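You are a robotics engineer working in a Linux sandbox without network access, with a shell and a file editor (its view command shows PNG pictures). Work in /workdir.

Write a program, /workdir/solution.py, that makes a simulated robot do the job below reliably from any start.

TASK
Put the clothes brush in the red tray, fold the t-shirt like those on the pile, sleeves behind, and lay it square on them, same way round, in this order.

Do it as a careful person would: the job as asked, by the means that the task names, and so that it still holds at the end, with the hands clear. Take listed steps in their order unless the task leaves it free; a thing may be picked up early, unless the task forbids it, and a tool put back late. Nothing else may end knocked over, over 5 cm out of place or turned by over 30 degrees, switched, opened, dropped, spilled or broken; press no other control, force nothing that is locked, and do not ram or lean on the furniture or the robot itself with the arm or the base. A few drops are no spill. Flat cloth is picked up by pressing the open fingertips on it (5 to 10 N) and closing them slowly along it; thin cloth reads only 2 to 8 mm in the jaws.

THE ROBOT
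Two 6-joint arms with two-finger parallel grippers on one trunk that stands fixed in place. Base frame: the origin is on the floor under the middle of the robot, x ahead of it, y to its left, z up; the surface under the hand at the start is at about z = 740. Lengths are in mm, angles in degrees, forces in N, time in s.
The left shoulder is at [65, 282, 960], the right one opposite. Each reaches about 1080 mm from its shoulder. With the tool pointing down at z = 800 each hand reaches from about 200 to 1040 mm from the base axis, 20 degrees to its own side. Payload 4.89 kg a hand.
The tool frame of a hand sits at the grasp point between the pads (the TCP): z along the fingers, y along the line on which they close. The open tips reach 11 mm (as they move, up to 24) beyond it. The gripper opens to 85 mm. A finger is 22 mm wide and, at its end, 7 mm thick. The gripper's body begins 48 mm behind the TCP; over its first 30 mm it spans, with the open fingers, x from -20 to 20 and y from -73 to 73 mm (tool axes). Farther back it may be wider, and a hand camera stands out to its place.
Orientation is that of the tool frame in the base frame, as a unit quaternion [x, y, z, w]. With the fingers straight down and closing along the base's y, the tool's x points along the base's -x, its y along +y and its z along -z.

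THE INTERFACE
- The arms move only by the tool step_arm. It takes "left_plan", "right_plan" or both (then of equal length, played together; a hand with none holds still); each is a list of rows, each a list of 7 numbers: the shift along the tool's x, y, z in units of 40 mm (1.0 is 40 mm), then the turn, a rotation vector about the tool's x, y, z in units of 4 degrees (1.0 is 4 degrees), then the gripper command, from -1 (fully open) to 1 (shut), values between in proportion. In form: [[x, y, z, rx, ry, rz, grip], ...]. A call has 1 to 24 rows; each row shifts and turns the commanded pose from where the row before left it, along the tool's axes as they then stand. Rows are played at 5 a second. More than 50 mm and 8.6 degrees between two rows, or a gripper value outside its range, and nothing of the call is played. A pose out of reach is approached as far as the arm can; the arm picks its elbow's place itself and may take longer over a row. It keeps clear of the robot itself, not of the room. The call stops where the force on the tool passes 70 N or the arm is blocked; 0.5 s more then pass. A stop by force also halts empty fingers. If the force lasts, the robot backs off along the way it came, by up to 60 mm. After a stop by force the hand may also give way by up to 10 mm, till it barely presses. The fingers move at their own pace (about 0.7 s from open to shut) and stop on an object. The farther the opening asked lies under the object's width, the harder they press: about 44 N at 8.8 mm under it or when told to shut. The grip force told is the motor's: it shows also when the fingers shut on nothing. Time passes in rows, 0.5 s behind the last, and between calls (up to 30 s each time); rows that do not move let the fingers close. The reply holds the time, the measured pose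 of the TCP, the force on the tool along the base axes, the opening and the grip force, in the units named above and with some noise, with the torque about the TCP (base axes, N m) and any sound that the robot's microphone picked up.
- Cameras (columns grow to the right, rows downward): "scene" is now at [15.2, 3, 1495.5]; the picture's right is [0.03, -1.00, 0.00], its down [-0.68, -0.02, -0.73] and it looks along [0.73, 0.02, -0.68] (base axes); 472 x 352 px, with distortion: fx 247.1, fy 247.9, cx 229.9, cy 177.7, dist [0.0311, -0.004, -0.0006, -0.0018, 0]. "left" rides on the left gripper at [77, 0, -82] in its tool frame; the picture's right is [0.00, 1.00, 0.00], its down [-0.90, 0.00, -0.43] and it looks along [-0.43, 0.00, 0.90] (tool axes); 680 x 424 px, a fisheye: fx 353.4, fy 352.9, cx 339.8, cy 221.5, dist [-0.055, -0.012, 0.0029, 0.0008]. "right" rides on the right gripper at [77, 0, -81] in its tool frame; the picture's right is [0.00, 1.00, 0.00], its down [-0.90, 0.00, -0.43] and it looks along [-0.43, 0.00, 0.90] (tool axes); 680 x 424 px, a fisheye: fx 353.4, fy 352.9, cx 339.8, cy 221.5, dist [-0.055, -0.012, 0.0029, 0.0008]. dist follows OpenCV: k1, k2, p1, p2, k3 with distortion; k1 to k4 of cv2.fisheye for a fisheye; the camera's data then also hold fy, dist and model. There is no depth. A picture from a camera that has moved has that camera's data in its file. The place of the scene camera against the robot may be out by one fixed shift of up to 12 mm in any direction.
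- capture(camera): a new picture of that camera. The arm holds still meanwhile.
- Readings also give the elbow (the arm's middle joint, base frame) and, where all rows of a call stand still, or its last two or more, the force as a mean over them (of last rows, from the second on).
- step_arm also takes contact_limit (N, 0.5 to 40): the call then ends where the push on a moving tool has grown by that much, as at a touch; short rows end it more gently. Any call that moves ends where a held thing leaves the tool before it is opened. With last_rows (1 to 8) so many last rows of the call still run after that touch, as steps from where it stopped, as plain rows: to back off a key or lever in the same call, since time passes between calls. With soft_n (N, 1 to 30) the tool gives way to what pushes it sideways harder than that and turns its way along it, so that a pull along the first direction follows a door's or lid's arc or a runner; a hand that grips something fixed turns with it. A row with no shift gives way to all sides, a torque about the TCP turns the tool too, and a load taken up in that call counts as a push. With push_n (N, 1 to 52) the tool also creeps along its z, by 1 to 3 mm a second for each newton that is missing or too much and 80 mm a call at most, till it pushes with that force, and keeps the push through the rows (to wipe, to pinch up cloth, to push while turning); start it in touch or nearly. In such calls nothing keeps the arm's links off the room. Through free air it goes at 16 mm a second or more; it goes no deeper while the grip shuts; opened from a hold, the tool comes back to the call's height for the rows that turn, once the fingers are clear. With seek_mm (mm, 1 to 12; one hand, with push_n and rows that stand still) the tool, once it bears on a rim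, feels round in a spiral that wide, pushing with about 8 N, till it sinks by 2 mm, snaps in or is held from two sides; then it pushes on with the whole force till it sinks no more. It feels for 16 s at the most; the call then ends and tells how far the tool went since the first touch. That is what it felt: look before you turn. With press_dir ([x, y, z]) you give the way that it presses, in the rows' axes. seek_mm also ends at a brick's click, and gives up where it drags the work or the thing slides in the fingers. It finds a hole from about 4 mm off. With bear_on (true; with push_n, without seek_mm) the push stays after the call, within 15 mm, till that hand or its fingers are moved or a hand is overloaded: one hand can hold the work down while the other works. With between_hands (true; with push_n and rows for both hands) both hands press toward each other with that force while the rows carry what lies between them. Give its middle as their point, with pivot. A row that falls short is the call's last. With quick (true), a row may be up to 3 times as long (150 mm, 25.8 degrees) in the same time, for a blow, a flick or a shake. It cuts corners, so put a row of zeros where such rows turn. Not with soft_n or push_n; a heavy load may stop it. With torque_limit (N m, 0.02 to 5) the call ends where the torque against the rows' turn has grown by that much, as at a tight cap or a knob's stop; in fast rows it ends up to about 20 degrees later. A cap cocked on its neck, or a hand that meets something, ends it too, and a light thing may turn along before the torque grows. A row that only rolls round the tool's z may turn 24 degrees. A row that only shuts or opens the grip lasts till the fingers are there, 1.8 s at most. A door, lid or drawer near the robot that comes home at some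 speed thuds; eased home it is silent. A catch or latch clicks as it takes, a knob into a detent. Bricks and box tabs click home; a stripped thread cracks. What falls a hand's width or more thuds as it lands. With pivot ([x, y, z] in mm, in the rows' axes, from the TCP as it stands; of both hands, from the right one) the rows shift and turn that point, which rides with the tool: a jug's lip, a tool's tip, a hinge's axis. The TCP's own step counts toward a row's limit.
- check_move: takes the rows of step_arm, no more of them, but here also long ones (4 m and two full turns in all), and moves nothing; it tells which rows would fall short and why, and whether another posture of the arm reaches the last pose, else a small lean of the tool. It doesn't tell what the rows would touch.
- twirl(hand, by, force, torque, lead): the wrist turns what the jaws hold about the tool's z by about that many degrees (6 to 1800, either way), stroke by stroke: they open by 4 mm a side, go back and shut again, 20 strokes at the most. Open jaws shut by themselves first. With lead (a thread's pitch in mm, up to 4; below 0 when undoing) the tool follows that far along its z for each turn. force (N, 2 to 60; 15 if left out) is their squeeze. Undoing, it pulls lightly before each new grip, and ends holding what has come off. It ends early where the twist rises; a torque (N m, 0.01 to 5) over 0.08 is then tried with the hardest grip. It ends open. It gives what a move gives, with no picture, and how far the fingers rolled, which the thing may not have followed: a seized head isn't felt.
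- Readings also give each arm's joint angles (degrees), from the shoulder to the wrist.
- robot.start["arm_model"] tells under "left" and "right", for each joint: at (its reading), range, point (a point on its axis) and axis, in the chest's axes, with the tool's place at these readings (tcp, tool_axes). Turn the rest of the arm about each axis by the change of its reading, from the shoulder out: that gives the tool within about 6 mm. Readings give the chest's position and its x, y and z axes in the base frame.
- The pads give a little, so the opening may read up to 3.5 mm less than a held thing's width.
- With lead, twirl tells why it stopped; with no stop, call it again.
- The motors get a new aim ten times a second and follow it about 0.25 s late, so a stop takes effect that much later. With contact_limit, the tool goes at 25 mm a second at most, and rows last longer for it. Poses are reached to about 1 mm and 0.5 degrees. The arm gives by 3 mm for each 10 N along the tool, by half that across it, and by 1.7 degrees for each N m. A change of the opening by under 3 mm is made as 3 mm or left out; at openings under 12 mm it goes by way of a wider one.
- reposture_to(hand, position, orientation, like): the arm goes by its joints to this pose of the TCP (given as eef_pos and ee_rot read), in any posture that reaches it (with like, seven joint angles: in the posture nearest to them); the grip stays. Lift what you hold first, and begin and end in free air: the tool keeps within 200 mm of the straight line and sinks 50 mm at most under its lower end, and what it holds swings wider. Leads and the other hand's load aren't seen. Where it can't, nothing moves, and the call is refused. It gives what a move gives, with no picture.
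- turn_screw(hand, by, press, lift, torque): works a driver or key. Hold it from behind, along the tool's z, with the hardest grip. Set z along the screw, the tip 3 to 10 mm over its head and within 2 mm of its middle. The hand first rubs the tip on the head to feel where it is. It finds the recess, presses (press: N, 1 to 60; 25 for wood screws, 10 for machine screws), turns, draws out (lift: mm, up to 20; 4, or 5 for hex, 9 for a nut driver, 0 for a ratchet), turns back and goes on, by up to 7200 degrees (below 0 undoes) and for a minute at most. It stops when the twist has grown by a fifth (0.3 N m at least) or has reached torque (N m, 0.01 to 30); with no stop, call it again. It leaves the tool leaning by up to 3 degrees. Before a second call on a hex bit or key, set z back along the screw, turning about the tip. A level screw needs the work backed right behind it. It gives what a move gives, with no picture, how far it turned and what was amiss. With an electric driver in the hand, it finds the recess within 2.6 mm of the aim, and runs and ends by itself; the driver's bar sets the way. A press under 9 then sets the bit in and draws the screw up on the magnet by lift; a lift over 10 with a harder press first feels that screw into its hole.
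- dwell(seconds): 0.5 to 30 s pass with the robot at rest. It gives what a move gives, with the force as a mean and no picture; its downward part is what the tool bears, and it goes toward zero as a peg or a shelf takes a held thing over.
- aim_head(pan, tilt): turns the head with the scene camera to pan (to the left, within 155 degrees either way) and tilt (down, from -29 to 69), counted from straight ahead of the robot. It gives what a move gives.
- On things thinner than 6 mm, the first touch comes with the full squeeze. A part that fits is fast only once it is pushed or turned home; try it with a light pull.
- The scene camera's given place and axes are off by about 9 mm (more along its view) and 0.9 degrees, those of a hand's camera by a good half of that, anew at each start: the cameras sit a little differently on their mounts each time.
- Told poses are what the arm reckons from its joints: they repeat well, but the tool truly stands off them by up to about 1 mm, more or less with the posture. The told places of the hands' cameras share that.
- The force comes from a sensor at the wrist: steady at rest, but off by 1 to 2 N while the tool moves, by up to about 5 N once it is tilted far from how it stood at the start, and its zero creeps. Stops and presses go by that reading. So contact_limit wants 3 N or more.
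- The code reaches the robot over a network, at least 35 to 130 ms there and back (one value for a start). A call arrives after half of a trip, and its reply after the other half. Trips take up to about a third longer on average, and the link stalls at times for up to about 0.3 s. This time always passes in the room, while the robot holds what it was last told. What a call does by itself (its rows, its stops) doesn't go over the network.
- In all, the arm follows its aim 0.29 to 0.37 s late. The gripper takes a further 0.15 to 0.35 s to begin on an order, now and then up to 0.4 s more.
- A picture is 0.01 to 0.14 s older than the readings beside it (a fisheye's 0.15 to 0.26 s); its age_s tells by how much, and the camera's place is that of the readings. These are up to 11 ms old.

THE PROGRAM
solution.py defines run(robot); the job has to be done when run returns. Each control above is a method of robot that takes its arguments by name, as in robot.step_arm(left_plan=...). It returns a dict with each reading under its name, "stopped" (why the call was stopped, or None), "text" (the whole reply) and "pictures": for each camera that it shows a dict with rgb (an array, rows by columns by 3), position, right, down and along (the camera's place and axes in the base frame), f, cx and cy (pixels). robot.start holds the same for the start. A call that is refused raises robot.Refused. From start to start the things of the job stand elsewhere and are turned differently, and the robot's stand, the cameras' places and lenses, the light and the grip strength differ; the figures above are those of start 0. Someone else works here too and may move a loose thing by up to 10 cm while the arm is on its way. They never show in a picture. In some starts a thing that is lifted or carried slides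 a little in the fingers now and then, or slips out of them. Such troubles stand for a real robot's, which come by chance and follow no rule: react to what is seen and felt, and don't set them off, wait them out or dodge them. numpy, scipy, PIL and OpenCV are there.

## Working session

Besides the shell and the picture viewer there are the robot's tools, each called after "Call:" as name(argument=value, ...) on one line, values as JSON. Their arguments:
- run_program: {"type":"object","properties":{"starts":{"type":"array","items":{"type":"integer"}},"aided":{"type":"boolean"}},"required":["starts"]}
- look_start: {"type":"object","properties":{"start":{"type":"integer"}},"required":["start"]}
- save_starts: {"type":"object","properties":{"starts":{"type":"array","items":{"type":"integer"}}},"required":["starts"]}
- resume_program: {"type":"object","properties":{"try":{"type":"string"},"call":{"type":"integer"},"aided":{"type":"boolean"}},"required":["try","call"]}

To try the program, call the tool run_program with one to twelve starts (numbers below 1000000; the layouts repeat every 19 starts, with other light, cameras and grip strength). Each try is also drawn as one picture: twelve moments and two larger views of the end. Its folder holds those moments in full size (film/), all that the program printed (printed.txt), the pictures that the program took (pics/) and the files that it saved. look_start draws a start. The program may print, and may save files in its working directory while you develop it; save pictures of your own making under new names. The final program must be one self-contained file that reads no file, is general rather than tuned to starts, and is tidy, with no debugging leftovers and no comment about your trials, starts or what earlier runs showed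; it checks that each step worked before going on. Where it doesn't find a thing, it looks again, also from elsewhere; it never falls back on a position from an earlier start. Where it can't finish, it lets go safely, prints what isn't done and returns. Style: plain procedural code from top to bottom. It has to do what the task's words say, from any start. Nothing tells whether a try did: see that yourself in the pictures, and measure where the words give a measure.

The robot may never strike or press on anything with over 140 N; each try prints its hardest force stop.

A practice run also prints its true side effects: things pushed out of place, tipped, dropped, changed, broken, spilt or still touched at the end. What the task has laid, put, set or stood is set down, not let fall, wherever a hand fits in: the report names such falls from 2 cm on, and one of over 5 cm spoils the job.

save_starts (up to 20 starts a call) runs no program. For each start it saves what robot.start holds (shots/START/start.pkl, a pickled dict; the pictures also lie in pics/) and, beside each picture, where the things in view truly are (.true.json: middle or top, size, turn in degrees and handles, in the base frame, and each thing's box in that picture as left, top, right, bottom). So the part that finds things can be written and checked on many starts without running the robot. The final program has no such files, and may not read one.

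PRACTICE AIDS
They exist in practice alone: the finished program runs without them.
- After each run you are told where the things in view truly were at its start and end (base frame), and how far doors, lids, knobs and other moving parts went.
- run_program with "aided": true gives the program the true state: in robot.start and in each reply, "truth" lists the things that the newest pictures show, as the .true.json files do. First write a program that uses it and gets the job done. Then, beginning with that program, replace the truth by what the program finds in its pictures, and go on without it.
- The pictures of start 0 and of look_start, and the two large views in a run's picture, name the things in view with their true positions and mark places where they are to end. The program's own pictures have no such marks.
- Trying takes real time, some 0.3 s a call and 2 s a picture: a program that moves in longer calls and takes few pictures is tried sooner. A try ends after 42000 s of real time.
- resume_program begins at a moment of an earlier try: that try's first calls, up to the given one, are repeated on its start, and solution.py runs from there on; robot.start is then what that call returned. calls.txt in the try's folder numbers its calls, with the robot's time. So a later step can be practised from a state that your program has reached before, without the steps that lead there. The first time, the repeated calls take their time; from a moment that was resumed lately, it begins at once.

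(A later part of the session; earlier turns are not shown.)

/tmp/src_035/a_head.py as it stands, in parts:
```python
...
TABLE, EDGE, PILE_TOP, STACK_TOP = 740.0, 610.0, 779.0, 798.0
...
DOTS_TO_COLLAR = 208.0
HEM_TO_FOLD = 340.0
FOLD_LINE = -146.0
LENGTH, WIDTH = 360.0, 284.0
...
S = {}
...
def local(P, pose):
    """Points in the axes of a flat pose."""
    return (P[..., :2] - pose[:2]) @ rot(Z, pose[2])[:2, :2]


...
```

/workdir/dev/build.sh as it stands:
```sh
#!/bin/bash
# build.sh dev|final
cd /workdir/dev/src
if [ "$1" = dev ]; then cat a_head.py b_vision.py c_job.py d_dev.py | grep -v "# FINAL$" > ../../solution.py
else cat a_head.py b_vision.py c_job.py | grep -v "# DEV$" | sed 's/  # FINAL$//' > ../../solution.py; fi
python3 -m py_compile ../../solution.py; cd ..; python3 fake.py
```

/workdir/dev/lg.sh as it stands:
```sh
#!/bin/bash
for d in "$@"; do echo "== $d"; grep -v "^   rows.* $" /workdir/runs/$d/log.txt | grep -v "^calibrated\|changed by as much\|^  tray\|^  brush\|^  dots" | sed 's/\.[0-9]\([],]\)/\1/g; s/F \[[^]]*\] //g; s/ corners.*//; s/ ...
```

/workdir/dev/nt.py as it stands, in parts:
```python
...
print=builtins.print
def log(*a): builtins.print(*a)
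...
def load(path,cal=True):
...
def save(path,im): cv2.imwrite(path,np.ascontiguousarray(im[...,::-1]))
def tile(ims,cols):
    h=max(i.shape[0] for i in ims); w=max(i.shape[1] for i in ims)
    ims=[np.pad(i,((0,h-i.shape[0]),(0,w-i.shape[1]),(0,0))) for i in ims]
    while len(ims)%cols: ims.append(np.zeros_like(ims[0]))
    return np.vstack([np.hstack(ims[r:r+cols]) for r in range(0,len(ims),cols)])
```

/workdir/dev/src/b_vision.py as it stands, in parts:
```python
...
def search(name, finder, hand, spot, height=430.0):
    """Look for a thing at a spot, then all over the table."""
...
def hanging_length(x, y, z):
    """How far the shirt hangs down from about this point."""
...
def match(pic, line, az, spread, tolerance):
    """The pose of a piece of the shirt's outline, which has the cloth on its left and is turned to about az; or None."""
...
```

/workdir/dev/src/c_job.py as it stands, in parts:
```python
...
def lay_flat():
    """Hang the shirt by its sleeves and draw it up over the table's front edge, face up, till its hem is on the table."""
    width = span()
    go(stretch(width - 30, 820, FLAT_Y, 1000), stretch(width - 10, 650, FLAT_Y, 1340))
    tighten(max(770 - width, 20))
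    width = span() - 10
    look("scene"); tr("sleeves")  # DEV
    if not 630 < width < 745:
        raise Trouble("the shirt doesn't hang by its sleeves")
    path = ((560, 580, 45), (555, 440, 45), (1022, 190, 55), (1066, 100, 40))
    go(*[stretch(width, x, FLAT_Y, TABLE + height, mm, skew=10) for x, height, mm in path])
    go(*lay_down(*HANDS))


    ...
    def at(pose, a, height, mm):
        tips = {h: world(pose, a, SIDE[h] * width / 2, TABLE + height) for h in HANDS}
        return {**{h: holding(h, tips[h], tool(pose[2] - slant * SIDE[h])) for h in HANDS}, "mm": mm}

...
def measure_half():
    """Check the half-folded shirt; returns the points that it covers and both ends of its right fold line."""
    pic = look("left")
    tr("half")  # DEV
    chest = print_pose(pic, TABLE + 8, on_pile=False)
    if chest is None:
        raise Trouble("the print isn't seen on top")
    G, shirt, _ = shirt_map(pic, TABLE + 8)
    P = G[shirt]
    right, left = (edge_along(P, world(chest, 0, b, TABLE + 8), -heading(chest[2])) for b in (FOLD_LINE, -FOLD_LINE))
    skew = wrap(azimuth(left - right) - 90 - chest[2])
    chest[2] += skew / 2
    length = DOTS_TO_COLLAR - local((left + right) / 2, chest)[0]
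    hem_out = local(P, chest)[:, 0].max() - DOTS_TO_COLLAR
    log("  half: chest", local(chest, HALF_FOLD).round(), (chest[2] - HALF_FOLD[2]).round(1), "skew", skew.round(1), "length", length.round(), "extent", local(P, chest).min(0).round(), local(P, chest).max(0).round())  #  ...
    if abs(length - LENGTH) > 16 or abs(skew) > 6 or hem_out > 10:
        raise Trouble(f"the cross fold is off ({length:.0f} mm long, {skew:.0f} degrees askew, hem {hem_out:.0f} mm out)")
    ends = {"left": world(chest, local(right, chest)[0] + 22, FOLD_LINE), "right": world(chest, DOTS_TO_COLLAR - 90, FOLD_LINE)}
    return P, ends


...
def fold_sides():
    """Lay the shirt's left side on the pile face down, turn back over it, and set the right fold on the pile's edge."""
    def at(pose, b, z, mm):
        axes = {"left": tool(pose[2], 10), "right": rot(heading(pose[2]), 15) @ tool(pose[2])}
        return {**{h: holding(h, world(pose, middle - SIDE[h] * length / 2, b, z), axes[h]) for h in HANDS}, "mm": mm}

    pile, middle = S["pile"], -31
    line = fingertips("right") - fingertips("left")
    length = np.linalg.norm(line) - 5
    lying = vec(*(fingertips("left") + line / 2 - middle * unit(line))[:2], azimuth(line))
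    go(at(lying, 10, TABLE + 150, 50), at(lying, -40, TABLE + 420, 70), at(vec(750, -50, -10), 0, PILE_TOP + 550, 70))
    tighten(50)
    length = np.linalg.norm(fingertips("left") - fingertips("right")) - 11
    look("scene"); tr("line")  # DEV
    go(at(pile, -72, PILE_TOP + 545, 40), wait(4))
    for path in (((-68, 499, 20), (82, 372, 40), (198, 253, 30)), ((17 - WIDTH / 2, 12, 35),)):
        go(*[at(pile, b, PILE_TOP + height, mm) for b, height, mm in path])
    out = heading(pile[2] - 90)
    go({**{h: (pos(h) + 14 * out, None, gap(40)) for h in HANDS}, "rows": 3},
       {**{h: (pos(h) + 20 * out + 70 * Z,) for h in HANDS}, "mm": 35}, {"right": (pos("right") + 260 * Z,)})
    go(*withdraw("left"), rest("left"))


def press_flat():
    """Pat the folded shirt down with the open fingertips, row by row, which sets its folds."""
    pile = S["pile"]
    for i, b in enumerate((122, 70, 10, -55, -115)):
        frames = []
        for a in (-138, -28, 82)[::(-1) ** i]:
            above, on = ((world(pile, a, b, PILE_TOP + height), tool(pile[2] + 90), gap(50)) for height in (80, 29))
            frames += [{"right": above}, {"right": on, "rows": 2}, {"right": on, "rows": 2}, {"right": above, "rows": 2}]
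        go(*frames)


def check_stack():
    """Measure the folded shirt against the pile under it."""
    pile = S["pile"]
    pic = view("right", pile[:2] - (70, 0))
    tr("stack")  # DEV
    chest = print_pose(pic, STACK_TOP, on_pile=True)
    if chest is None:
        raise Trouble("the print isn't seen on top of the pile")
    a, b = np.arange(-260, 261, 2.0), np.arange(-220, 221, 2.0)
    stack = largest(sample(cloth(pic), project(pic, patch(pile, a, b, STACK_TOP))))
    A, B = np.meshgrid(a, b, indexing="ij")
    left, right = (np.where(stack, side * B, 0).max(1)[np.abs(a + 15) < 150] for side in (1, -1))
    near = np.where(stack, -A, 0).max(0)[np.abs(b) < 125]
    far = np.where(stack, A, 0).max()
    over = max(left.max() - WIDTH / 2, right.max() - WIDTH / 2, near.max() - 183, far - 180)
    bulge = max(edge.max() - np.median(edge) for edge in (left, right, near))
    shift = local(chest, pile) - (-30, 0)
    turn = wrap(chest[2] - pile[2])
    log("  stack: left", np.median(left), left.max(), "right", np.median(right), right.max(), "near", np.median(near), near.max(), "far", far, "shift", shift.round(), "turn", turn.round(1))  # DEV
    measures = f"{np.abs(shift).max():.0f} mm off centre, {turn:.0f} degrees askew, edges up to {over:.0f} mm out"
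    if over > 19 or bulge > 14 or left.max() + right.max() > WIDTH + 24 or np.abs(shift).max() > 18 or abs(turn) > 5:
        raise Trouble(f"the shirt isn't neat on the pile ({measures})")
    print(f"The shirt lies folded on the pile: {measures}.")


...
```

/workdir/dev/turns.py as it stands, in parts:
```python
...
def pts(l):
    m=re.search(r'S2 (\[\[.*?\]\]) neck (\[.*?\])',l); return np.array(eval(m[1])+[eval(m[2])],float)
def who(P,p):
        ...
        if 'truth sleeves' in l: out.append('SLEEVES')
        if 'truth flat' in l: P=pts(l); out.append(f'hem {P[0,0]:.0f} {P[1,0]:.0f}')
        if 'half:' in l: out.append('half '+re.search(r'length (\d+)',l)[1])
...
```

View /workdir/runs/036_start33/film.png

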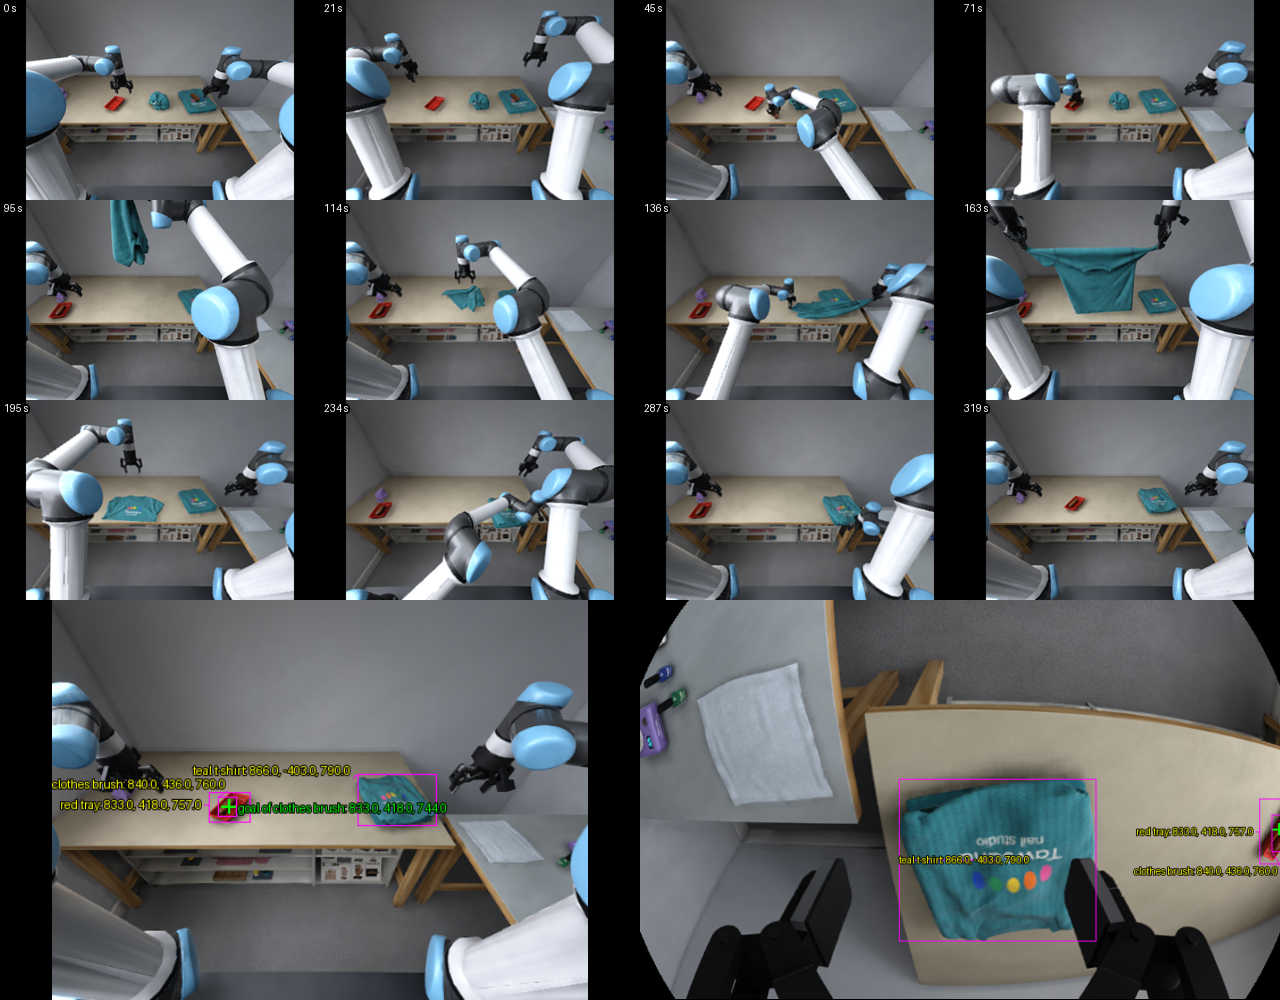

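```bash
cd /workdir/dev; cat stack.py; for s in 28 30 32 33 36; do ls /workdir/runs/036_start$s/pics/*right.png | tail -3 | xargs -n1 basename | tr '\n' ' '; echo; grep "stack:\|  pile" /workdir/runs/036_start$s/log.txt | cut -c1-220; done; ./lg.sh 036_start37 | cut -c1-260 | sed -n 1,140p
```

```text
import sys
from nt import *
# stack.py run:pic[:z] ...   plan view in the pile's axes (true where logged, else as found)
ims=[]
for a in sys.argv[1:]:
    r,n,*z=a.split(':'); z=float(z[0]) if z else 798
    pic=load(f'{r}:{n}')
    lg=open(f'/workdir/runs/{r}/log.txt').read()
    piles=[eval(l[l.index('[('):]) for l in lg.split('\n') if l.startswith('  pile') and '[(' in l]
    P=min(piles[::-1],key=lambda p:np.linalg.norm(np.array(p[0][0][:2])-pic['position'][:2]-(130,0)))
    top=max(P,key=lambda t:t[0][2]); pose=vec(*top[0][:2],top[1])
    mm=0.9
    A,B=np.meshgrid(np.arange(230,-230,-mm),np.arange(200,-200,-mm),indexing='ij')
    uv=project(pic,world(pose,A[...,None],B[...,None],z)).astype(np.float32)
    im=cv2.remap(pic['rgb'],uv[...,0],uv[...,1],cv2.INTER_CUBIC)
    px=lambda a,b:(int((200-b)/mm),int((230-a)/mm))
    cv2.rectangle(im,px(186,143),px(-186,-143),(255,255,0),1)
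    cv2.rectangle(im,px(211,168),px(-211,-168),(255,0,0),1)
    cv2.rectangle(im,px(161,118),px(-161,-118),(255,0,0),1)
    cv2.line(im,px(230,0),px(150,0),(255,255,0),1)
    cv2.putText(im,f'{r} {n} z={z:.0f} cam {local(pic["position"],pose).round()}',(3,12),0,0.45,(255,255,255),1)
    ims.append(im)
save('/workdir/v/a.png',tile(ims,min(3,len(ims))))
130_right.png 154_right.png 166_right.png 
  pile [ 851.  -356.5   -7.5] [([856.0, -357.0, 769.0], -7.0), ([850.0, -350.0, 750.0], -9.0)]
  pile [ 850.4 -356.8   -7.5] [([856.0, -357.0, 769.0], -7.0), ([850.0, -350.0, 750.0], -9.0)]
  pile [ 732.2 -227.3   -7.8] [([737.0, -229.0, 769.0], -7.0), ([732.0, -223.0, 750.0], -10.0)]
  stack: left 146.0 152.0 right 140.0 144.0 near 182.0 186.0 far 164.0 shift [3. 2.] turn -0.7
  pile [ 870.4 -350.9   -5.6] [([860.0, -355.0, 769.0], -4.0), ([855.0, -351.0, 750.0], -7.0)]
124_right.png 148_right.png 160_right.png 
  pile [ 877.  -368.3    9.7] [([883.0, -366.0, 769.0], 11.0), ([876.0, -361.0, 750.0], 8.0)]
  pile [ 878.6 -368.2    9.7] [([883.0, -366.0, 769.0], 11.0), ([876.0, -362.0, 750.0], 8.0)]
  pile [ 729.6 -275.1    9. ] [([735.0, -274.0, 769.0], 10.0), ([729.0, -269.0, 750.0], 7.0)]
  stack: left 148.0 150.0 right 140.0 144.0 near 182.0 182.0 far 160.0 shift [-2.  6.] turn -0.1
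  pile [ 897.  -362.7   12.1] [([887.0, -366.0, 769.0], 12.0), ([882.0, -363.0, 750.0], 10.0)]
123_right.png 151_right.png 164_right.png 
  pile [ 865.8 -379.7    8.6] [([870.0, -380.0, 769.0], 10.0), ([863.0, -375.0, 750.0], 7.0)]
  pile [ 864.9 -379.4    8.4] [([870.0, -379.0, 769.0], 10.0), ([863.0, -374.0, 750.0], 7.0)]
  pile [ 732.5 -262.3    7.7] [([738.0, -263.0, 769.0], 9.0), ([732.0, -258.0, 750.0], 6.0)]
  stack: left 148.0 150.0 right 140.0 142.0 near 188.0 192.0 far 156.0 shift [-8.  1.] turn 2.4
  pile [ 874.1 -376.9    8.9] [([871.0, -381.0, 769.0], 9.0), ([866.0, -379.0, 750.0], 7.0)]
140_right.png 163_right.png 176_right.png 
  pile [ 895.  -402.4   11.8] [([901.0, -404.0, 769.0], 13.0), ([894.0, -399.0, 750.0], 10.0)]
  pile [ 896.9 -402.9   11.7] [([901.0, -404.0, 769.0], 13.0), ([894.0, -400.0, 750.0], 10.0)]
  pile [ 730.1 -264.6    9.2] [([739.0, -266.0, 769.0], 10.0), ([733.0, -262.0, 750.0], 7.0)]
  stack: left 141.0 146.0 right 138.0 142.0 near 192.0 196.0 far 160.0 shift [-2.  8.] turn 0.6
  pile [ 897.7 -398.4   11.2] [([904.0, -401.0, 769.0], 11.0), ([899.0, -402.0, 750.0], 8.0)]
122_right.png 146_right.png 158_right.png 
  pile [ 921.5 -373.9    7.7] [([926.0, -373.0, 769.0], 8.0), ([919.0, -369.0, 750.0], 6.0)]
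  pile [ 923.8 -374.     7.7] [([926.0, -374.0, 769.0], 8.0), ([919.0, -369.0, 750.0], 6.0)]
  pile [ 730.5 -258.     6.3] [([735.0, -260.0, 769.0], 7.0), ([729.0, -255.0, 750.0], 4.0)]
  stack: left 144.0 148.0 right 136.0 138.0 near 182.0 184.0 far 152.0 shift [-5.  8.] turn -0.9
  pile [ 937.5 -372.1    6.3] [([930.0, -376.0, 769.0], 7.0), ([925.0, -376.0, 750.0], 5.0)]
== 036_start37
 pile [ 854.1 -414.3 -9] [([860,-415,769],-9.0),([855,-408,750],-11.0)]
 rows 24 quick True clock 42.5 miss 110 stopped in row 21 (right hand): the held thing left the tool; the commanded pose is now the measured one
>> Looking for the brush again: the hold is lost.
STEP take_sleeves clock 101.5 real 94
 T tip [[885,82,743],[911,-22,742],[767,69,752],[952,57,741]] neck [861,-121,744] open 0.12 top 884.0
 pinch {right: (([777, 36]),-20)}
[pinched] clock 109.2 | l [559,521,1081] o 84.8 | r [777,34,768] o 6.3 
 T hang 702 [[778,276,892],[759,144,1115],[749,142,1543],[742,141,965]] neck [692,258,1312] open 0.07 top 1593.0
 T tip [[825,127,746],[739,-115,747],[750,-620,860],[720,-1,745]] neck [677,-320,766] open 0.29 top 885.0
 pinch {left: (([834,101]),-99)}
[pinched] clock 125.6 | l [834,101,765] o 6.1 | r [760,-596,885] o 5.7 
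 T diagonal 712 499 [[657,579,1358],[635,286,1056],[654,-177,1351],[641,302,904]] neck [627,-34,1081] open 0.15 top 1380.0
 T laid [[991,591,742],[817,281,759],[990,-174,842],[669,302,742]] neck [830,-39,742] open 0.46 top 871.0
 match [ 815.82 -56.23 -134.42 0.02] rms 1.3
 T tip [[991,591,742],[817,281,759],[990,-174,842],[669,302,742]] neck [830,-39,742] open 0.46 top 871.0
 pinch {left: (([691,308]),-30)}
[pinched] clock 139.8 | l [692,307,766] o 3.1 | r [991,-153,871] o 5.7 
STEP lay_flat clock 139.8 real 694
 T sleeves [[666,356,802],[675,-117,812],[643,-226,1313],[652,486,1311]] neck [630,102,1216] open 0.11 top 1339.0
STEP cross fold clock 154.3 real 899
 match [613.15 358.62 0.5 -0.03] rms 1.2
 match [ 627.42 -128.08 3.76 -0.01] rms 0.9
 T flat [[611,360,742],[626,-128,747],[1054,-194,754],[1069,454,745]] neck [1009,104,746] open 0.75 top 779.0
 pinch {left: (([953,336]),-58),right: (([966,-94]),62)}
[pinched] clock 168.8 | l [953,334,765] o 5.2 | r [963,-98,767] o 5.7 
 T across [[958,424,851],[935,8,847],[988,-42,939],[1023,461,973]] neck [1033,210,846] open 0.12 top 1180.0
 T half [[945,434,745],[903,-23,743],[840,-30,750],[801,501,742]] neck [966,196,742] open 0.5 top 777.0
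 half: chest [131. -7] -1.3 skew -1.0 length 365.0 extent [-159. -282] [205. 299]
STEP fetch_pile clock 183.9 real 1231
 pile [ 854.5 -414.4 -9] [([860,-415,769],-9.0),([855,-408,750],-11.0)]
 pile [ 734.1 -231.3 -9] [([739,-233,769],-9.0),([734,-227,750],-12.0)]
 pinch {left: (([626, 76]),-5),right: (([879, 53]),-5)}
[pinched] clock 208.4 | l [622,76,769] o 7.1 | r [877,53,769] o 6.3 
STEP fold_sides clock 208.4 real 1389
>> The shirt isnt done yet: the hold is lost.
 T trouble [[987,-109,947],[905,-81,1271],[917,-93,1144],[1005,27,869]] neck [941,-85,1213] open 0.09 top 1347.0
 pile [ 731.4 -232.9 -9] [([739,-233,769],-9.0),([734,-227,750],-12.0)]
 pile [ 857.5 -411.4 -8] [([864,-412,769],-8.0),([859,-406,750],-11.0)]
STEP take_sleeves clock 239.4 real 1687
 T tip [[882,219,742],[972,86,754],[924,85,772],[808,144,741]] neck [942,102,754] open 0.13 top 851.0
 pinch {right: (([790, 30]),3)}
[pinched] clock 251.3 | l [559,520,1080] o 85.3 | r [792,30,770] o 7.1 
 T hang 451 [[725,207,1216],[815,177,1298],[802,110,1265],[660,204,1203]] neck [795,180,1342] open 0.09 top 1584.0
 T tip [[676,-2,742],[815,-100,745],[779,-106,741],[634,-27,744]] neck [784,-136,751] open 0.17 top 885.0
 pinch {left: (([674,-34]),-95)}
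[pinched] clock 265.1 | l [673,-33,769] o 8.0 | r [758,-346,888] o 4.0 
 T diagonal 346 364 [[671,406,1354],[728,86,1050],[672,31,1033],[670,379,1323]] neck [684,223,1155] open 0.11 top 1377.0
 T tip [[988,410,744],[771,113,742],[770,-8,747],[968,387,744]] neck [901,229,742] open 0.28 top 806.0
 pinch {right: (([784, 10]),-10)}
[pinched] clock 287.2 | l [559,518,1080] o 85.3 | r [784,9,765] o 6.1 
 T hang 780 [[697,291,851],[670,254,1089],[745,151,1558],[774,187,925]] neck [665,137,1261] open 0.08 top 1588.0
 T tip [[682,75,747],[739,-234,741],[767,-686,861],[804,-34,741]] neck [724,-352,781] open 0.37 top 887.0
 pinch {left: (([690, 42]),-70)}
[pinched] clock 299.8 | l [691,42,763] o 4.0 | r [764,-675,885] o 4.0 
 T diagonal 732 487 [[663,599,1370],[651,260,1052],[667,-174,1354],[666,333,901]] neck [654,-17,1046] open 0.14 top 1391.0
 T laid [[979,597,743],[802,255,752],[998,-169,846],[660,333,744]] neck [788,-23,742] open 0.52 top 873.0
 match [ 774.41 -37.53 -139.15 0.03] rms 1.9
 T tip [[979,597,743],[802,255,752],[998,-169,846],[660,333,744]] neck [788,-23,742] open 0.52 top 873.0
 pinch {left: (([683,336]),-37)}
[pinched] clock 321.9 | l [683,336,766] o 4.8 | r [989,-161,870] o 4.0 
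STEP lay_flat clock 321.9 real 2859
 T sleeves [[665,340,812],[657,-134,860],[654,-236,1315],[649,503,1311]] neck [625,124,1201] open 0.11 top 1342.0
STEP cross fold clock 335.5 real 3071
 match [659.19 348.62 1.01 -0.04] rms 1.0
 match [ 692.91 -133.38 6.62 -0.06] rms 1.1
 T flat [[659,351,742],[693,-136,743],[1080,-235,741],[1076,452,741]] neck [1003,106,746] open 0.64 top 791.0
>> The shirt isnt done yet: the side seams lie too far away.
[TROUBLE] clock 337.4 | l [708,330,1039] o 85.3 | r [709,-70,1040] o 85.3 
 T trouble [[659,351,742],[693,-136,743],[1080,-235,741],[1076,452,741]] neck [1003,106,746] open 0.64 top 791.0
 pinch {right: (([805, 65,744]),33)}
[pinched] clock 354.9 | l [559,520,1080] o 85.3 | r [806,66,766] o 3.6 
 pile [ 858.3 -411.8 -8] [([864,-412,769],-8.0),([859,-406,750],-11.0)]
STEP take_sleeves clock 365.2 real 3267
 T tip [[829,82,771],[927,22,742],[935,64,741],[810,244,745]] neck [821,185,742] open 0.12 top 868.0
 pinch {right: (([787,148]),-8)}
[pinched] clock 373.4 | l [559,520,1080] o 85.3 | r [785,147,770] o 6.7 
 T hang 383 [[740,182,1494],[793,99,1193],[757,156,1299],[704,120,1263]] neck [738,131,1515] open 0.08 top 1590.0
 T tip [[754,-212,797],[822,-68,741],[771,-40,756],[738,-65,741]] neck [761,-266,795] open 0.17 top 895.0
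 pinch {left: (([782, 48]),-103)}
[pinched] clock 391.3 | l [781,46,767] o 6.3 | r [763,-276,888] o 6.1 
 T diagonal 345 376 [[673,85,1270],[644,362,1156],[684,198,1114],[666,-15,1050]] neck [682,15,1285] open 0.13 top 1389.0
 T tip [[978,66,762],[892,402,750],[845,202,741],[765,-1,741]] neck [965,7,742] open 0.31 top 809.0
 pinch {right: (([736, 1]),6)}
[pinched] clock 413.7 | l [559,520,1081] o 85.3 | r [734,2,768] o 6.7 
 T hang 736 [[850,164,1072],[764,288,869],[794,241,1014],[751,147,1529]] neck [790,142,1372] open 0.11 top 1584.0
 T tip [[818,-232,742],[729,55,742],[795,-98,741],[754,-651,804]] neck [787,-410,781] open 0.38 top 885.0
 pinch {left: (([727, 38]),-90)}
[pinched] clock 425.8 | l [727,38,766] o 2.7 | r [762,-633,888] o 6.1 
 T diagonal 684 472 [[691,285,1009],[663,555,1355],[668,245,913],[660,-154,1296]] neck [694,-67,1134] open 0.17 top 1377.0
 T laid [[800,287,742],[991,559,742],[674,241,741],[998,-150,787]] neck [881,-76,742] open 0.48 top 867.0
 match [ 868.17 -90.45 -124.54 0.04] rms 2.0
 T tip [[800,287,742],[992,549,742],[674,241,741],[1021,-151,753]] neck [881,-76,742] open 0.52 top 800.0
 pinch {right: (([692,245]),-23)}
[pinched] clock 447.5 | l [560,519,1080] o 85.3 | r [692,245,767] o 4.4 
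 T hang 763 [[782,241,830],[757,31,1088],[734,144,1558],[806,178,919]] neck [731,103,1244] open 0.07 top 1582.0
 T tip [[841,92,765],[733,-233,741],[763,-671,873],[831,-30,741]] neck [752,-321,781] open 0.31 top 883.0
 pinch {left: (([836, 62]),-95)}
[pinched] clock 459.7 | l [836,63,765] o 3.6 | r [762,-658,885] o 4.0 
 T diagonal 736 472 [[662,600,1374],[640,266,1039],[665,-177,1365],[672,351,906]] neck [654,-6,1032] open 0.14 top 1382.0
 T laid [[991,599,746],[776,261,749],[995,-172,857],[687,351,741]] neck [769,-8,742] open 0.54 top 867.0
 match [ 753.43 -22.61 -141.82 -0.01] rms 1.4
 T tip [[991,599,746],[776,261,749],[995,-172,857],[687,351,741]] neck [769,-8,742] open 0.54 top 867.0
 pinch {left: (([694,364]),-52)}
[pinched] clock 480.7 | l [694,364,766] o 5.7 | r [989,-161,870] o 4.0 
STEP lay_flat clock 480.7 real 5262
 T sleeves [[669,366,830],[667,-115,849],[653,-237,1325],[651,479,1311]] neck [636,121,1187] open 0.11 top 1335.0
STEP cross fold clock 495.2 real 5577
 match [675.67 365.84 1.7 -0.01] rms 0.8
 match [ 700.85 -121.55 5.91 -0. ] rms 0.9
 T flat [[675,369,742],[700,-122,743],[1060,-201,749],[1079,475,747]] neck [1016,129,750] open 0.64 top 786.0
>> The shirt isnt done yet: the side seams lie too far away.
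[TROUBLE] clock 498.1 | l [710,330,1041] o 85.3 | r [710,-69,1038] o 85.3 
 T trouble [[675,369,742],[700,-122,743],[1060,-201,749],[1079,475,747]] neck [1016,129,750] open 0.64 top 786.0
>> Giving up: dev limit.
STEP clear_hands clock 498.1 real 5581
STEP return_pile clock 507.6 real 5587
STEP return_tray clock 507.6 real 5587
STEP clear_hands clock 524.7 real 5628
 T end [[675,369,742],[700,-122,743],[1060,-201,749],[1079,475,747]] neck [1016,129,750] open 0.64 top 786.0
>> Not done: the shirt isnt neatly folded on the pile.
```

```bash
cd /workdir/dev; cat > /tmp/h.py <<'E'
import sys,re; sys.path.insert(0,'/workdir/dev')
from nt import *
import nt
def pts(t):
    m=re.search(r'S2 (\[\[.*?\]\]) neck (\[.*?\])',t); return np.array(eval(m[1])+[eval(m[2])],float)
ims=[]
for run in sorted(glob.glob('/workdir/runs/027_*')+glob.glob('/workdir/runs/032_*')+glob.glob('/workdir/runs/036_*')):
    L=open(run+'/log.txt').read().split('\n')
    piles=[l for l in L if l.startswith('  pile')]
    S['pile']=np.array(piles[0][piles[0].index('[')+1:piles[0].index(']')].split(),float)
    tags=[(i,l) for i,l in enumerate(L) if re.match(r'  truth (hang|diagonal|sleeves|across|line|unpressed|trouble|end)',l)]
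    pics=[f for f in sorted(glob.glob(run+'/pics/*scene.png'))][1:]
    for (i,t),f in zip(tags,pics):
        if t.split()[1]=='sleeves':
            pic=load(f); nt.look=lambda c:pic
            P=pts(t); taut=[l for l in L[:i] if l.startswith('[taut')][-1]
            F=[l for l in L[i:] if l.startswith('  truth flat')]
            if not F: continue
            F=pts(F[0])
            print(run[14:],taut[:10],'hemz',np.sort(P[:2,2]),'hemx',P[:2,0],'sl z',P[2:4,2],'neck',P[4,[0,2]],'meas',nt.hanging_length(660,130,1340),'-> flat',F[:2,0],F[:2,0].mean())
            ims.append(cv2.resize(pic['rgb'][:230,60:380],None,fx=1,fy=1)); cv2.putText(ims[-1],f'{run[18:]} {F[:2,0].mean():.0f}',(3,222),0,0.5,(255,255,0),1)
save('/workdir/v/a.png',tile(ims,5))
E
python3 /tmp/h.py
```

```text
027_start2 [taut 682] hemz [801. 810.] hemx [647. 667.] sl z [1312. 1311.] neck [ 626. 1217.] meas 543.0 -> flat [639. 639.] 639.0
027_start3 [taut 677] hemz [800. 804.] hemx [644. 672.] sl z [1319. 1306.] neck [ 628. 1215.] meas 549.0 -> flat [632. 629.] 630.5
027_start4 [taut 718] hemz [812. 837.] hemx [670. 674.] sl z [1315. 1310.] neck [ 636. 1202.] meas 528.0 -> flat [660. 666.] 663.0
027_start5 [taut 719] hemz [809. 852.] hemx [670. 675.] sl z [1316. 1310.] neck [ 639. 1203.] meas 537.0 -> flat [651. 689.] 670.0
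027_start5 [taut 715] hemz [805. 828.] hemx [648. 662.] sl z [1317. 1311.] neck [ 645. 1187.] meas 558.0 -> flat [647. 654.] 650.5
027_start6 [taut 684] hemz [805. 819.] hemx [666. 670.] sl z [1311. 1312.] neck [ 630. 1222.] meas 522.0 -> flat [635. 661.] 648.0
027_start8 [taut 679] hemz [803. 812.] hemx [673. 669.] sl z [1311. 1310.] neck [ 631. 1215.] meas 543.0 -> flat [637. 635.] 636.0
032_start1 [taut 717] hemz [811. 832.] hemx [667. 663.] sl z [1313. 1310.] neck [ 638. 1183.] meas 519.0 -> flat [648. 667.] 657.5
032_start1 [taut 710] hemz [819. 825.] hemx [665. 650.] sl z [1313. 1303.] neck [ 635. 1175.] meas 510.0 -> flat [663. 642.] 652.5
032_start10 [taut 706] hemz [816. 862.] hemx [661. 668.] sl z [1319. 1310.] neck [ 636. 1215.] meas 501.0 -> flat [648. 679.] 663.5
032_start12 [taut 676] hemz [802. 816.] hemx [671. 668.] sl z [1311. 1310.] neck [ 630. 1216.] meas 528.0 -> flat [633. 633.] 633.0
032_start16 [taut 671] hemz [821. 821.] hemx [645. 675.] sl z [1315. 1311.] neck [ 639. 1200.] meas 501.0 -> flat [656. 638.] 647.0
032_start7 [taut 708] hemz [838. 856.] hemx [654. 665.] sl z [1309. 1312.] neck [ 632. 1186.] meas 480.0 -> flat [682. 692.] 687.0
032_start7 [taut 713] hemz [818. 826.] hemx [661. 664.] sl z [1324. 1311.] neck [ 632. 1194.] meas 495.0 -> flat [660. 656.] 658.0
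036_start28 [taut 673] hemz [798. 814.] hemx [665. 673.] sl z [1309. 1309.] neck [ 633. 1215.] meas 549.0 -> flat [622. 633.] 627.5
036_start30 [taut 681] hemz [797. 809.] hemx [661. 676.] sl z [1311. 1310.] neck [ 631. 1216.] meas 543.0 -> flat [613. 634.] 623.5
036_start32 [taut 664] hemz [797. 807.] hemx [669. 666.] sl z [1309. 1308.] neck [ 625. 1200.] meas 537.0 -> flat [621. 626.] 623.5
036_start33 [taut 722] hemz [804. 833.] hemx [656. 672.] sl z [1326. 1309.] neck [ 640. 1215.] meas 555.0 -> flat [634. 659.] 646.5
036_start36 [taut 676] hemz [799. 812.] hemx [653. 670.] sl z [1313. 1310.] neck [ 633. 1213.] meas 543.0 -> flat [617. 634.] 625.5
036_start37 [taut 672] hemz [802. 812.] hemx [666. 675.] sl z [1313. 1311.] neck [ 630. 1216.] meas 519.0 -> flat [611. 626.] 618.5
036_start37 [taut 713] hemz [812. 860.] hemx [665. 657.] sl z [1315. 1311.] neck [ 625. 1201.] meas 504.0 -> flat [659. 693.] 676.0
036_start37 [taut 712] hemz [830. 849.] hemx [669. 667.] sl z [1325. 1311.] neck [ 636. 1187.] meas 486.0 -> flat [675. 700.] 687.5
```

View /workdir/v/a.png

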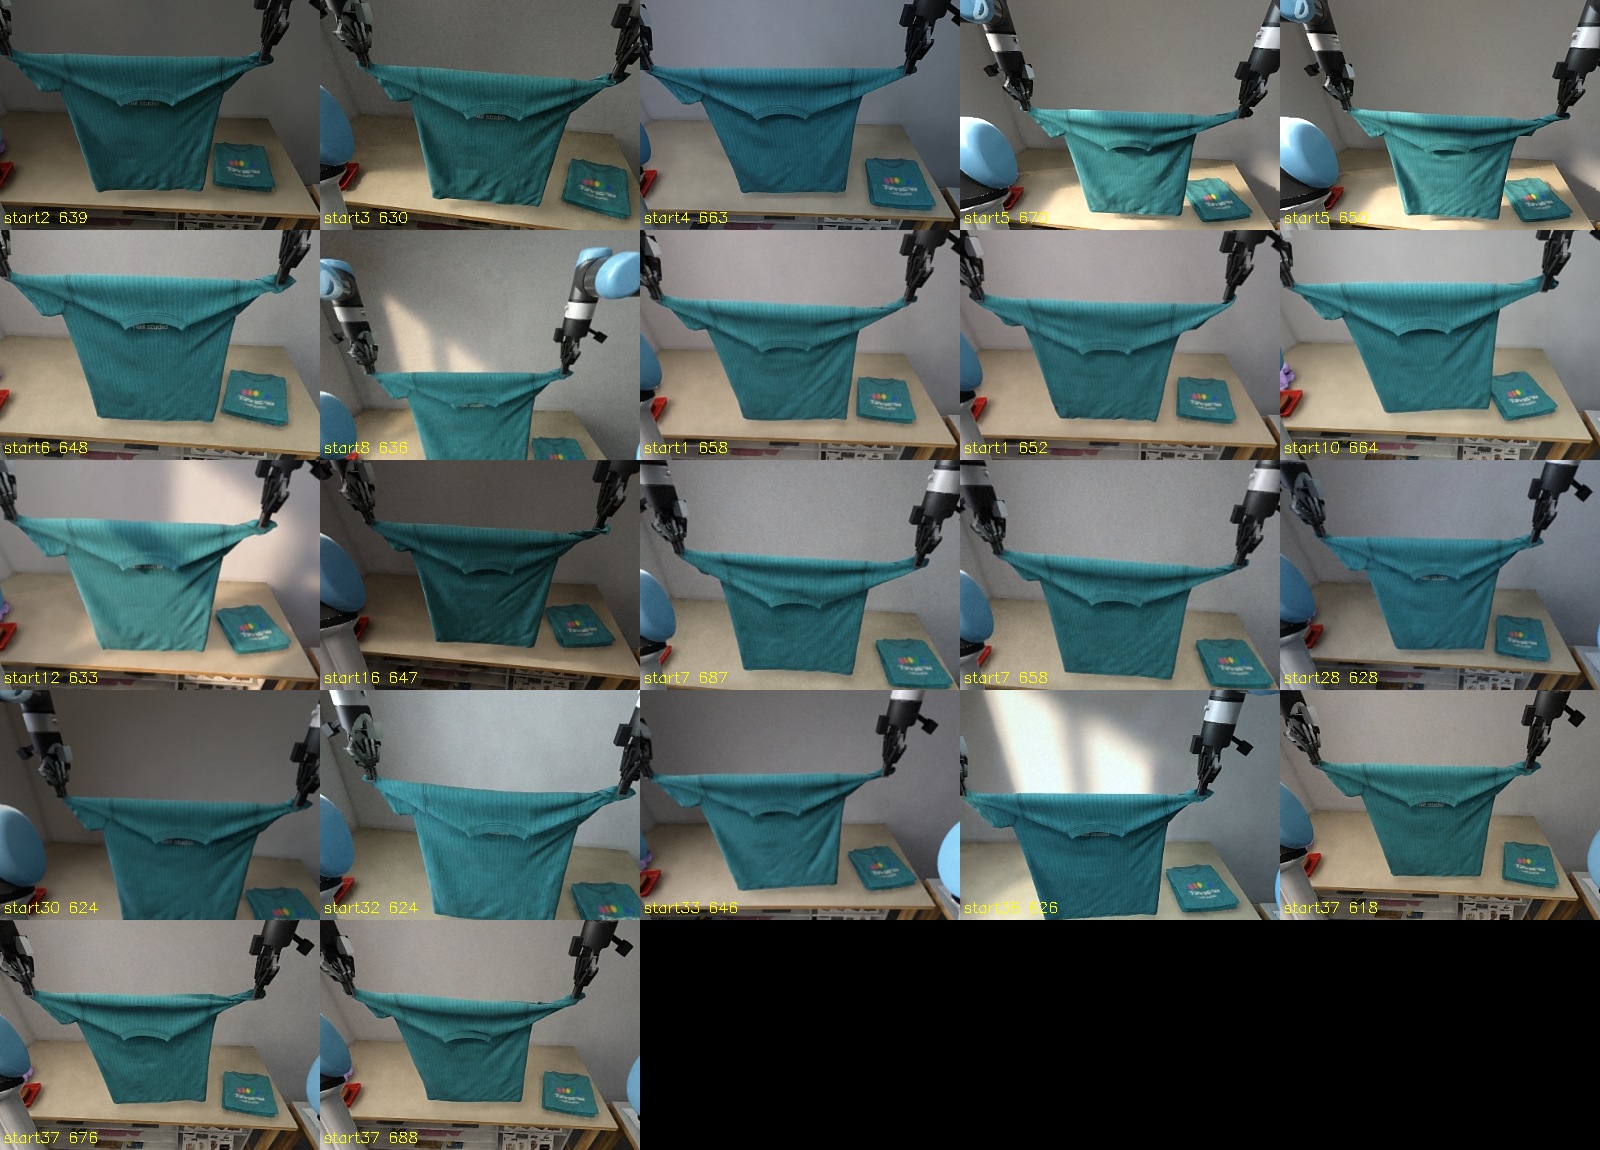

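```bash
cd /workdir/dev; python3 - <<'E'
p='src/c_job.py'; s=open(p).read()
s=s.replace('''    path = ((560, 580, 45), (555, 440, 45), (1022, 190, 55), (1066, 100, 40))
''','''    # A wider hold lies lower on the sleeves, so the shirt hangs shorter.
    end = 1066 - 0.75 * max(width - 668, 0)
    path = ((560, 580, 45), (555, 440, 45), (end - 44, 190, 55), (end, 100, 40))
''')
open(p,'w').write(s)
E
python3 stack.py 036_start28:166 036_start30:160 036_start32:164 036_start33:176 036_start36:158 036_start33:163
```

```text
(no output)
```

View /workdir/v/a.png

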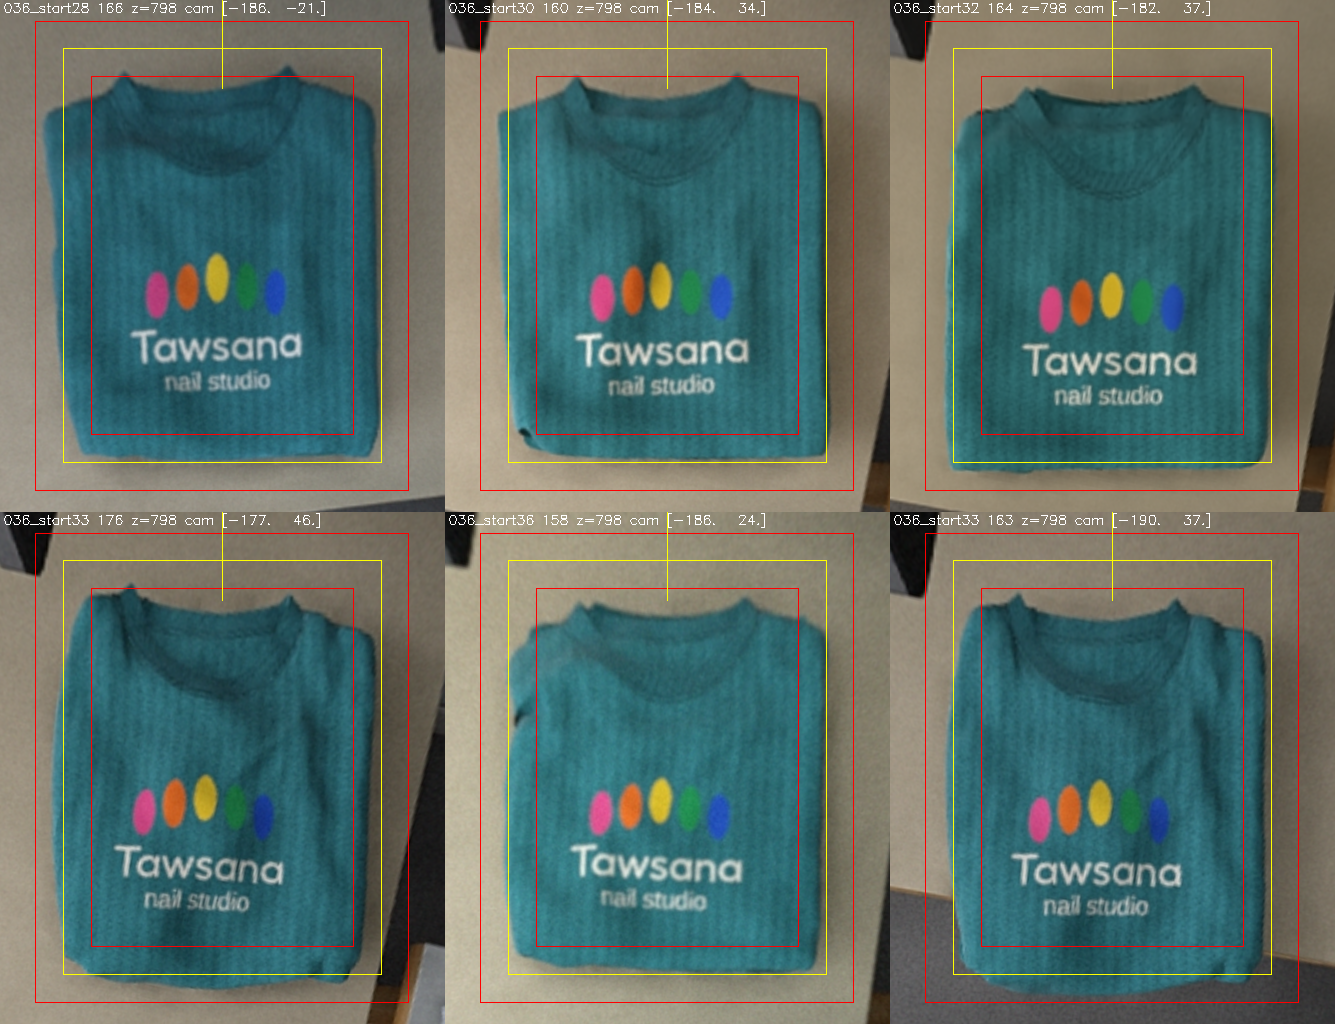

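```bash
cd /workdir/dev; python3 stack.py 036_start36:122:778 036_start36:158:783 036_start32:164:783 036_start28:130:778 036_start28:166:783 036_start33:176:783; python3 - <<'E'
import json,glob
for f in sorted(glob.glob('/workdir/shots/*/pics/*right.true.json'))[:2]:
    for t in (lambda d: d if isinstance(d,list) else d.get('things',d))(json.load(open(f))):
        if 'shirt' in t['name']: print(t)
E
```

```text
{'name': 'teal t-shirt', 'centre': [847.0, -29.0, 784.0], 'corners': [[777.0, -119.0, 743.0], [992.0, -94.0, 747.0], [919.0, 80.0, 750.0], [772.0, 35.0, 801.0]], 'top_z': 884.0, 'own_corners': [[855.0, -122.0, 743.0], [829.0, -18.0, 742.0], [972.0, -109.0, 752.0], [788.0, -97.0, 741.0]], 'lies_open': 0.12, 'neck': [879.0, 81.0, 744.0], 'box': [465, 198, 621, 355]}
{'name': 'folded teal t-shirt', 'centre': [922.0, -371.0, 769.0], 'size': [286.0, 372.0, 20.0], 'yaw': -94.0, 'tilt': 0, 'foot_top_z': [760.0, 779.0], 'box': [177, 200, 410, 395]}
{'name': 'folded teal t-shirt', 'centre': [916.0, -365.0, 750.0], 'size': [286.0, 372.0, 20.0], 'yaw': -96.0, 'tilt': 0, 'foot_top_z': [740.0, 760.0], 'box': [192, 186, 417, 332]}
{'name': 'teal t-shirt', 'centre': [847.0, -29.0, 784.0], 'corners': [[777.0, -119.0, 743.0], [992.0, -94.0, 747.0], [919.0, 80.0, 750.0], [772.0, 35.0, 801.0]], 'top_z': 884.0, 'own_corners': [[855.0, -122.0, 743.0], [829.0, -18.0, 742.0], [972.0, -109.0, 752.0], [788.0, -97.0, 741.0]], 'lies_open': 0.12, 'neck': [879.0, 81.0, 744.0], 'box': [410, 244, 560, 372]}
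```

View /workdir/v/a.png

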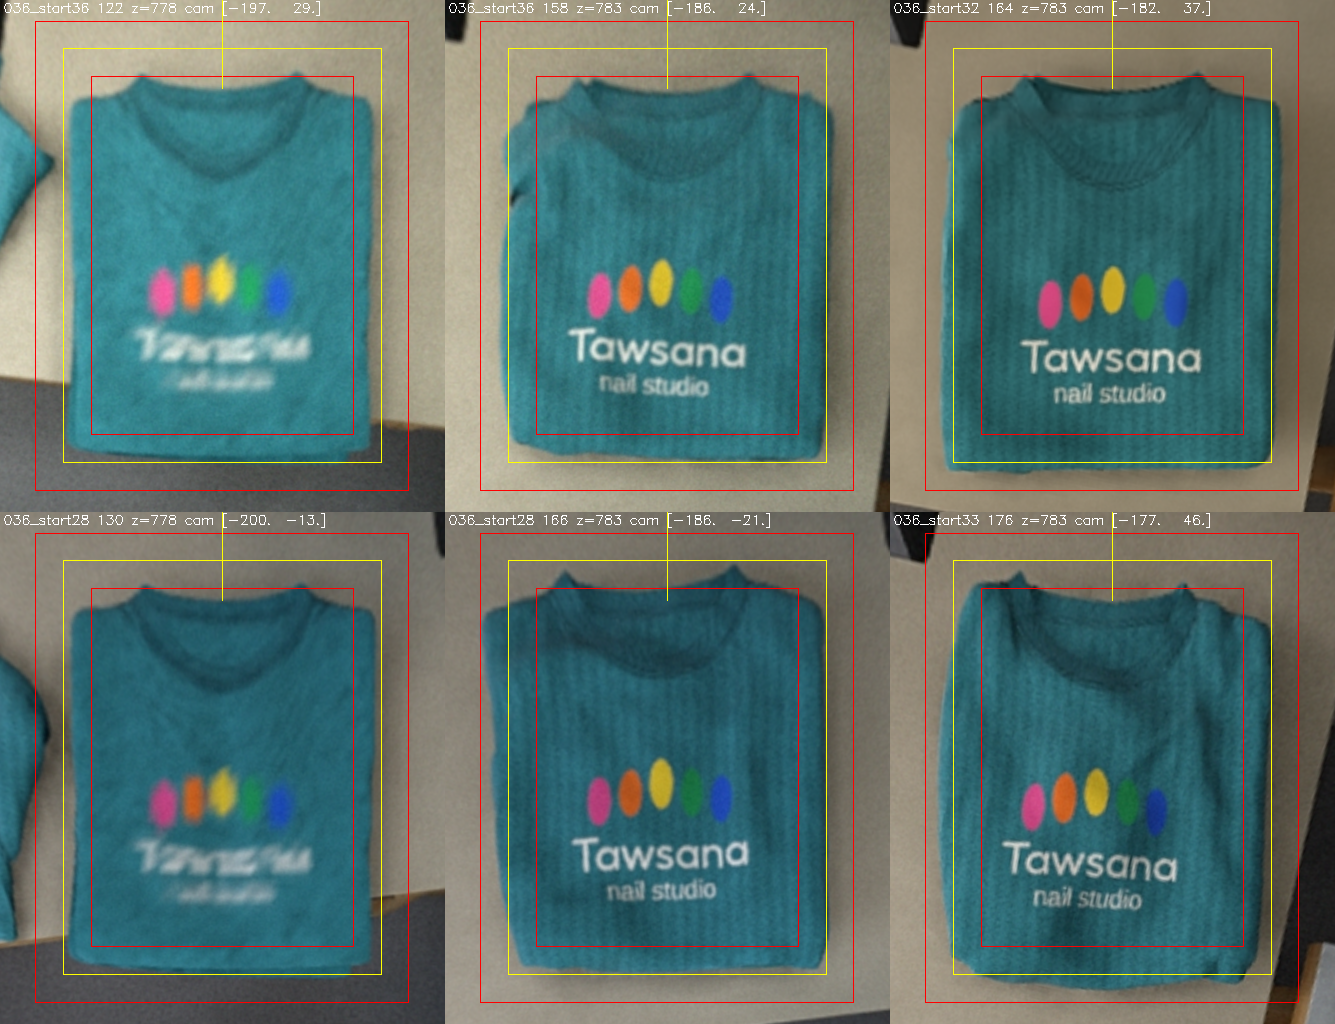

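```bash
cd /workdir/dev; python3 - <<'E'
p='src/a_head.py'; s=open(p).read()
s=s.replace('HEM_TO_FOLD = 340.0','HEM_TO_FOLD = 336.0'); open(p,'w').write(s)
p='src/c_job.py'; s=open(p).read()
for a,b in (('S["pile"], -31','S["pile"], -27'),
 ('at(pile, -72, PILE_TOP + 545, 40)','at(pile, -76, PILE_TOP + 545, 40)'),
 ('(((-68, 499, 20), (82, 372, 40), (198, 253, 30)), ((17 - WIDTH / 2, 12, 35),))','(((-72, 499, 20), (78, 372, 40), (194, 253, 30)), ((13 - WIDTH / 2, 12, 35),))'),
 ('local(chest, pile) - (-30, 0)','local(chest, pile) - (-27, 0)'),
 ('abs(length - LENGTH) > 16','abs(length - LENGTH) > 13'),
 ('for i, b in enumerate((122, 70, 10, -55, -115)):','for i, b in enumerate((118, 66, 6, -58, -118)):'),
 ('for a in (-138, -28, 82)','for a in (-135, -25, 85)')):
    assert a in s,a
    s=s.replace(a,b)
open(p,'w').write(s)
E
./build.sh final; wc ../solution.py; grep -n "DEV\|FINAL\|log(\|say(\|tr(\|open(" ../solution.py; awk 'length>135' ../solution.py; python3 -m pyflakes ../solution.py 2>&1 | head; cp ../solution.py /workdir/dev/final_037.py
```

```text
undefined set() unused []
 1203  7207 51055 ../solution.py
400:    redness = np.log((pic["smooth"][..., 0] + 0.01) / (pic["smooth"][..., 1] + 0.01))
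python3.13: No module named pyflakes
```

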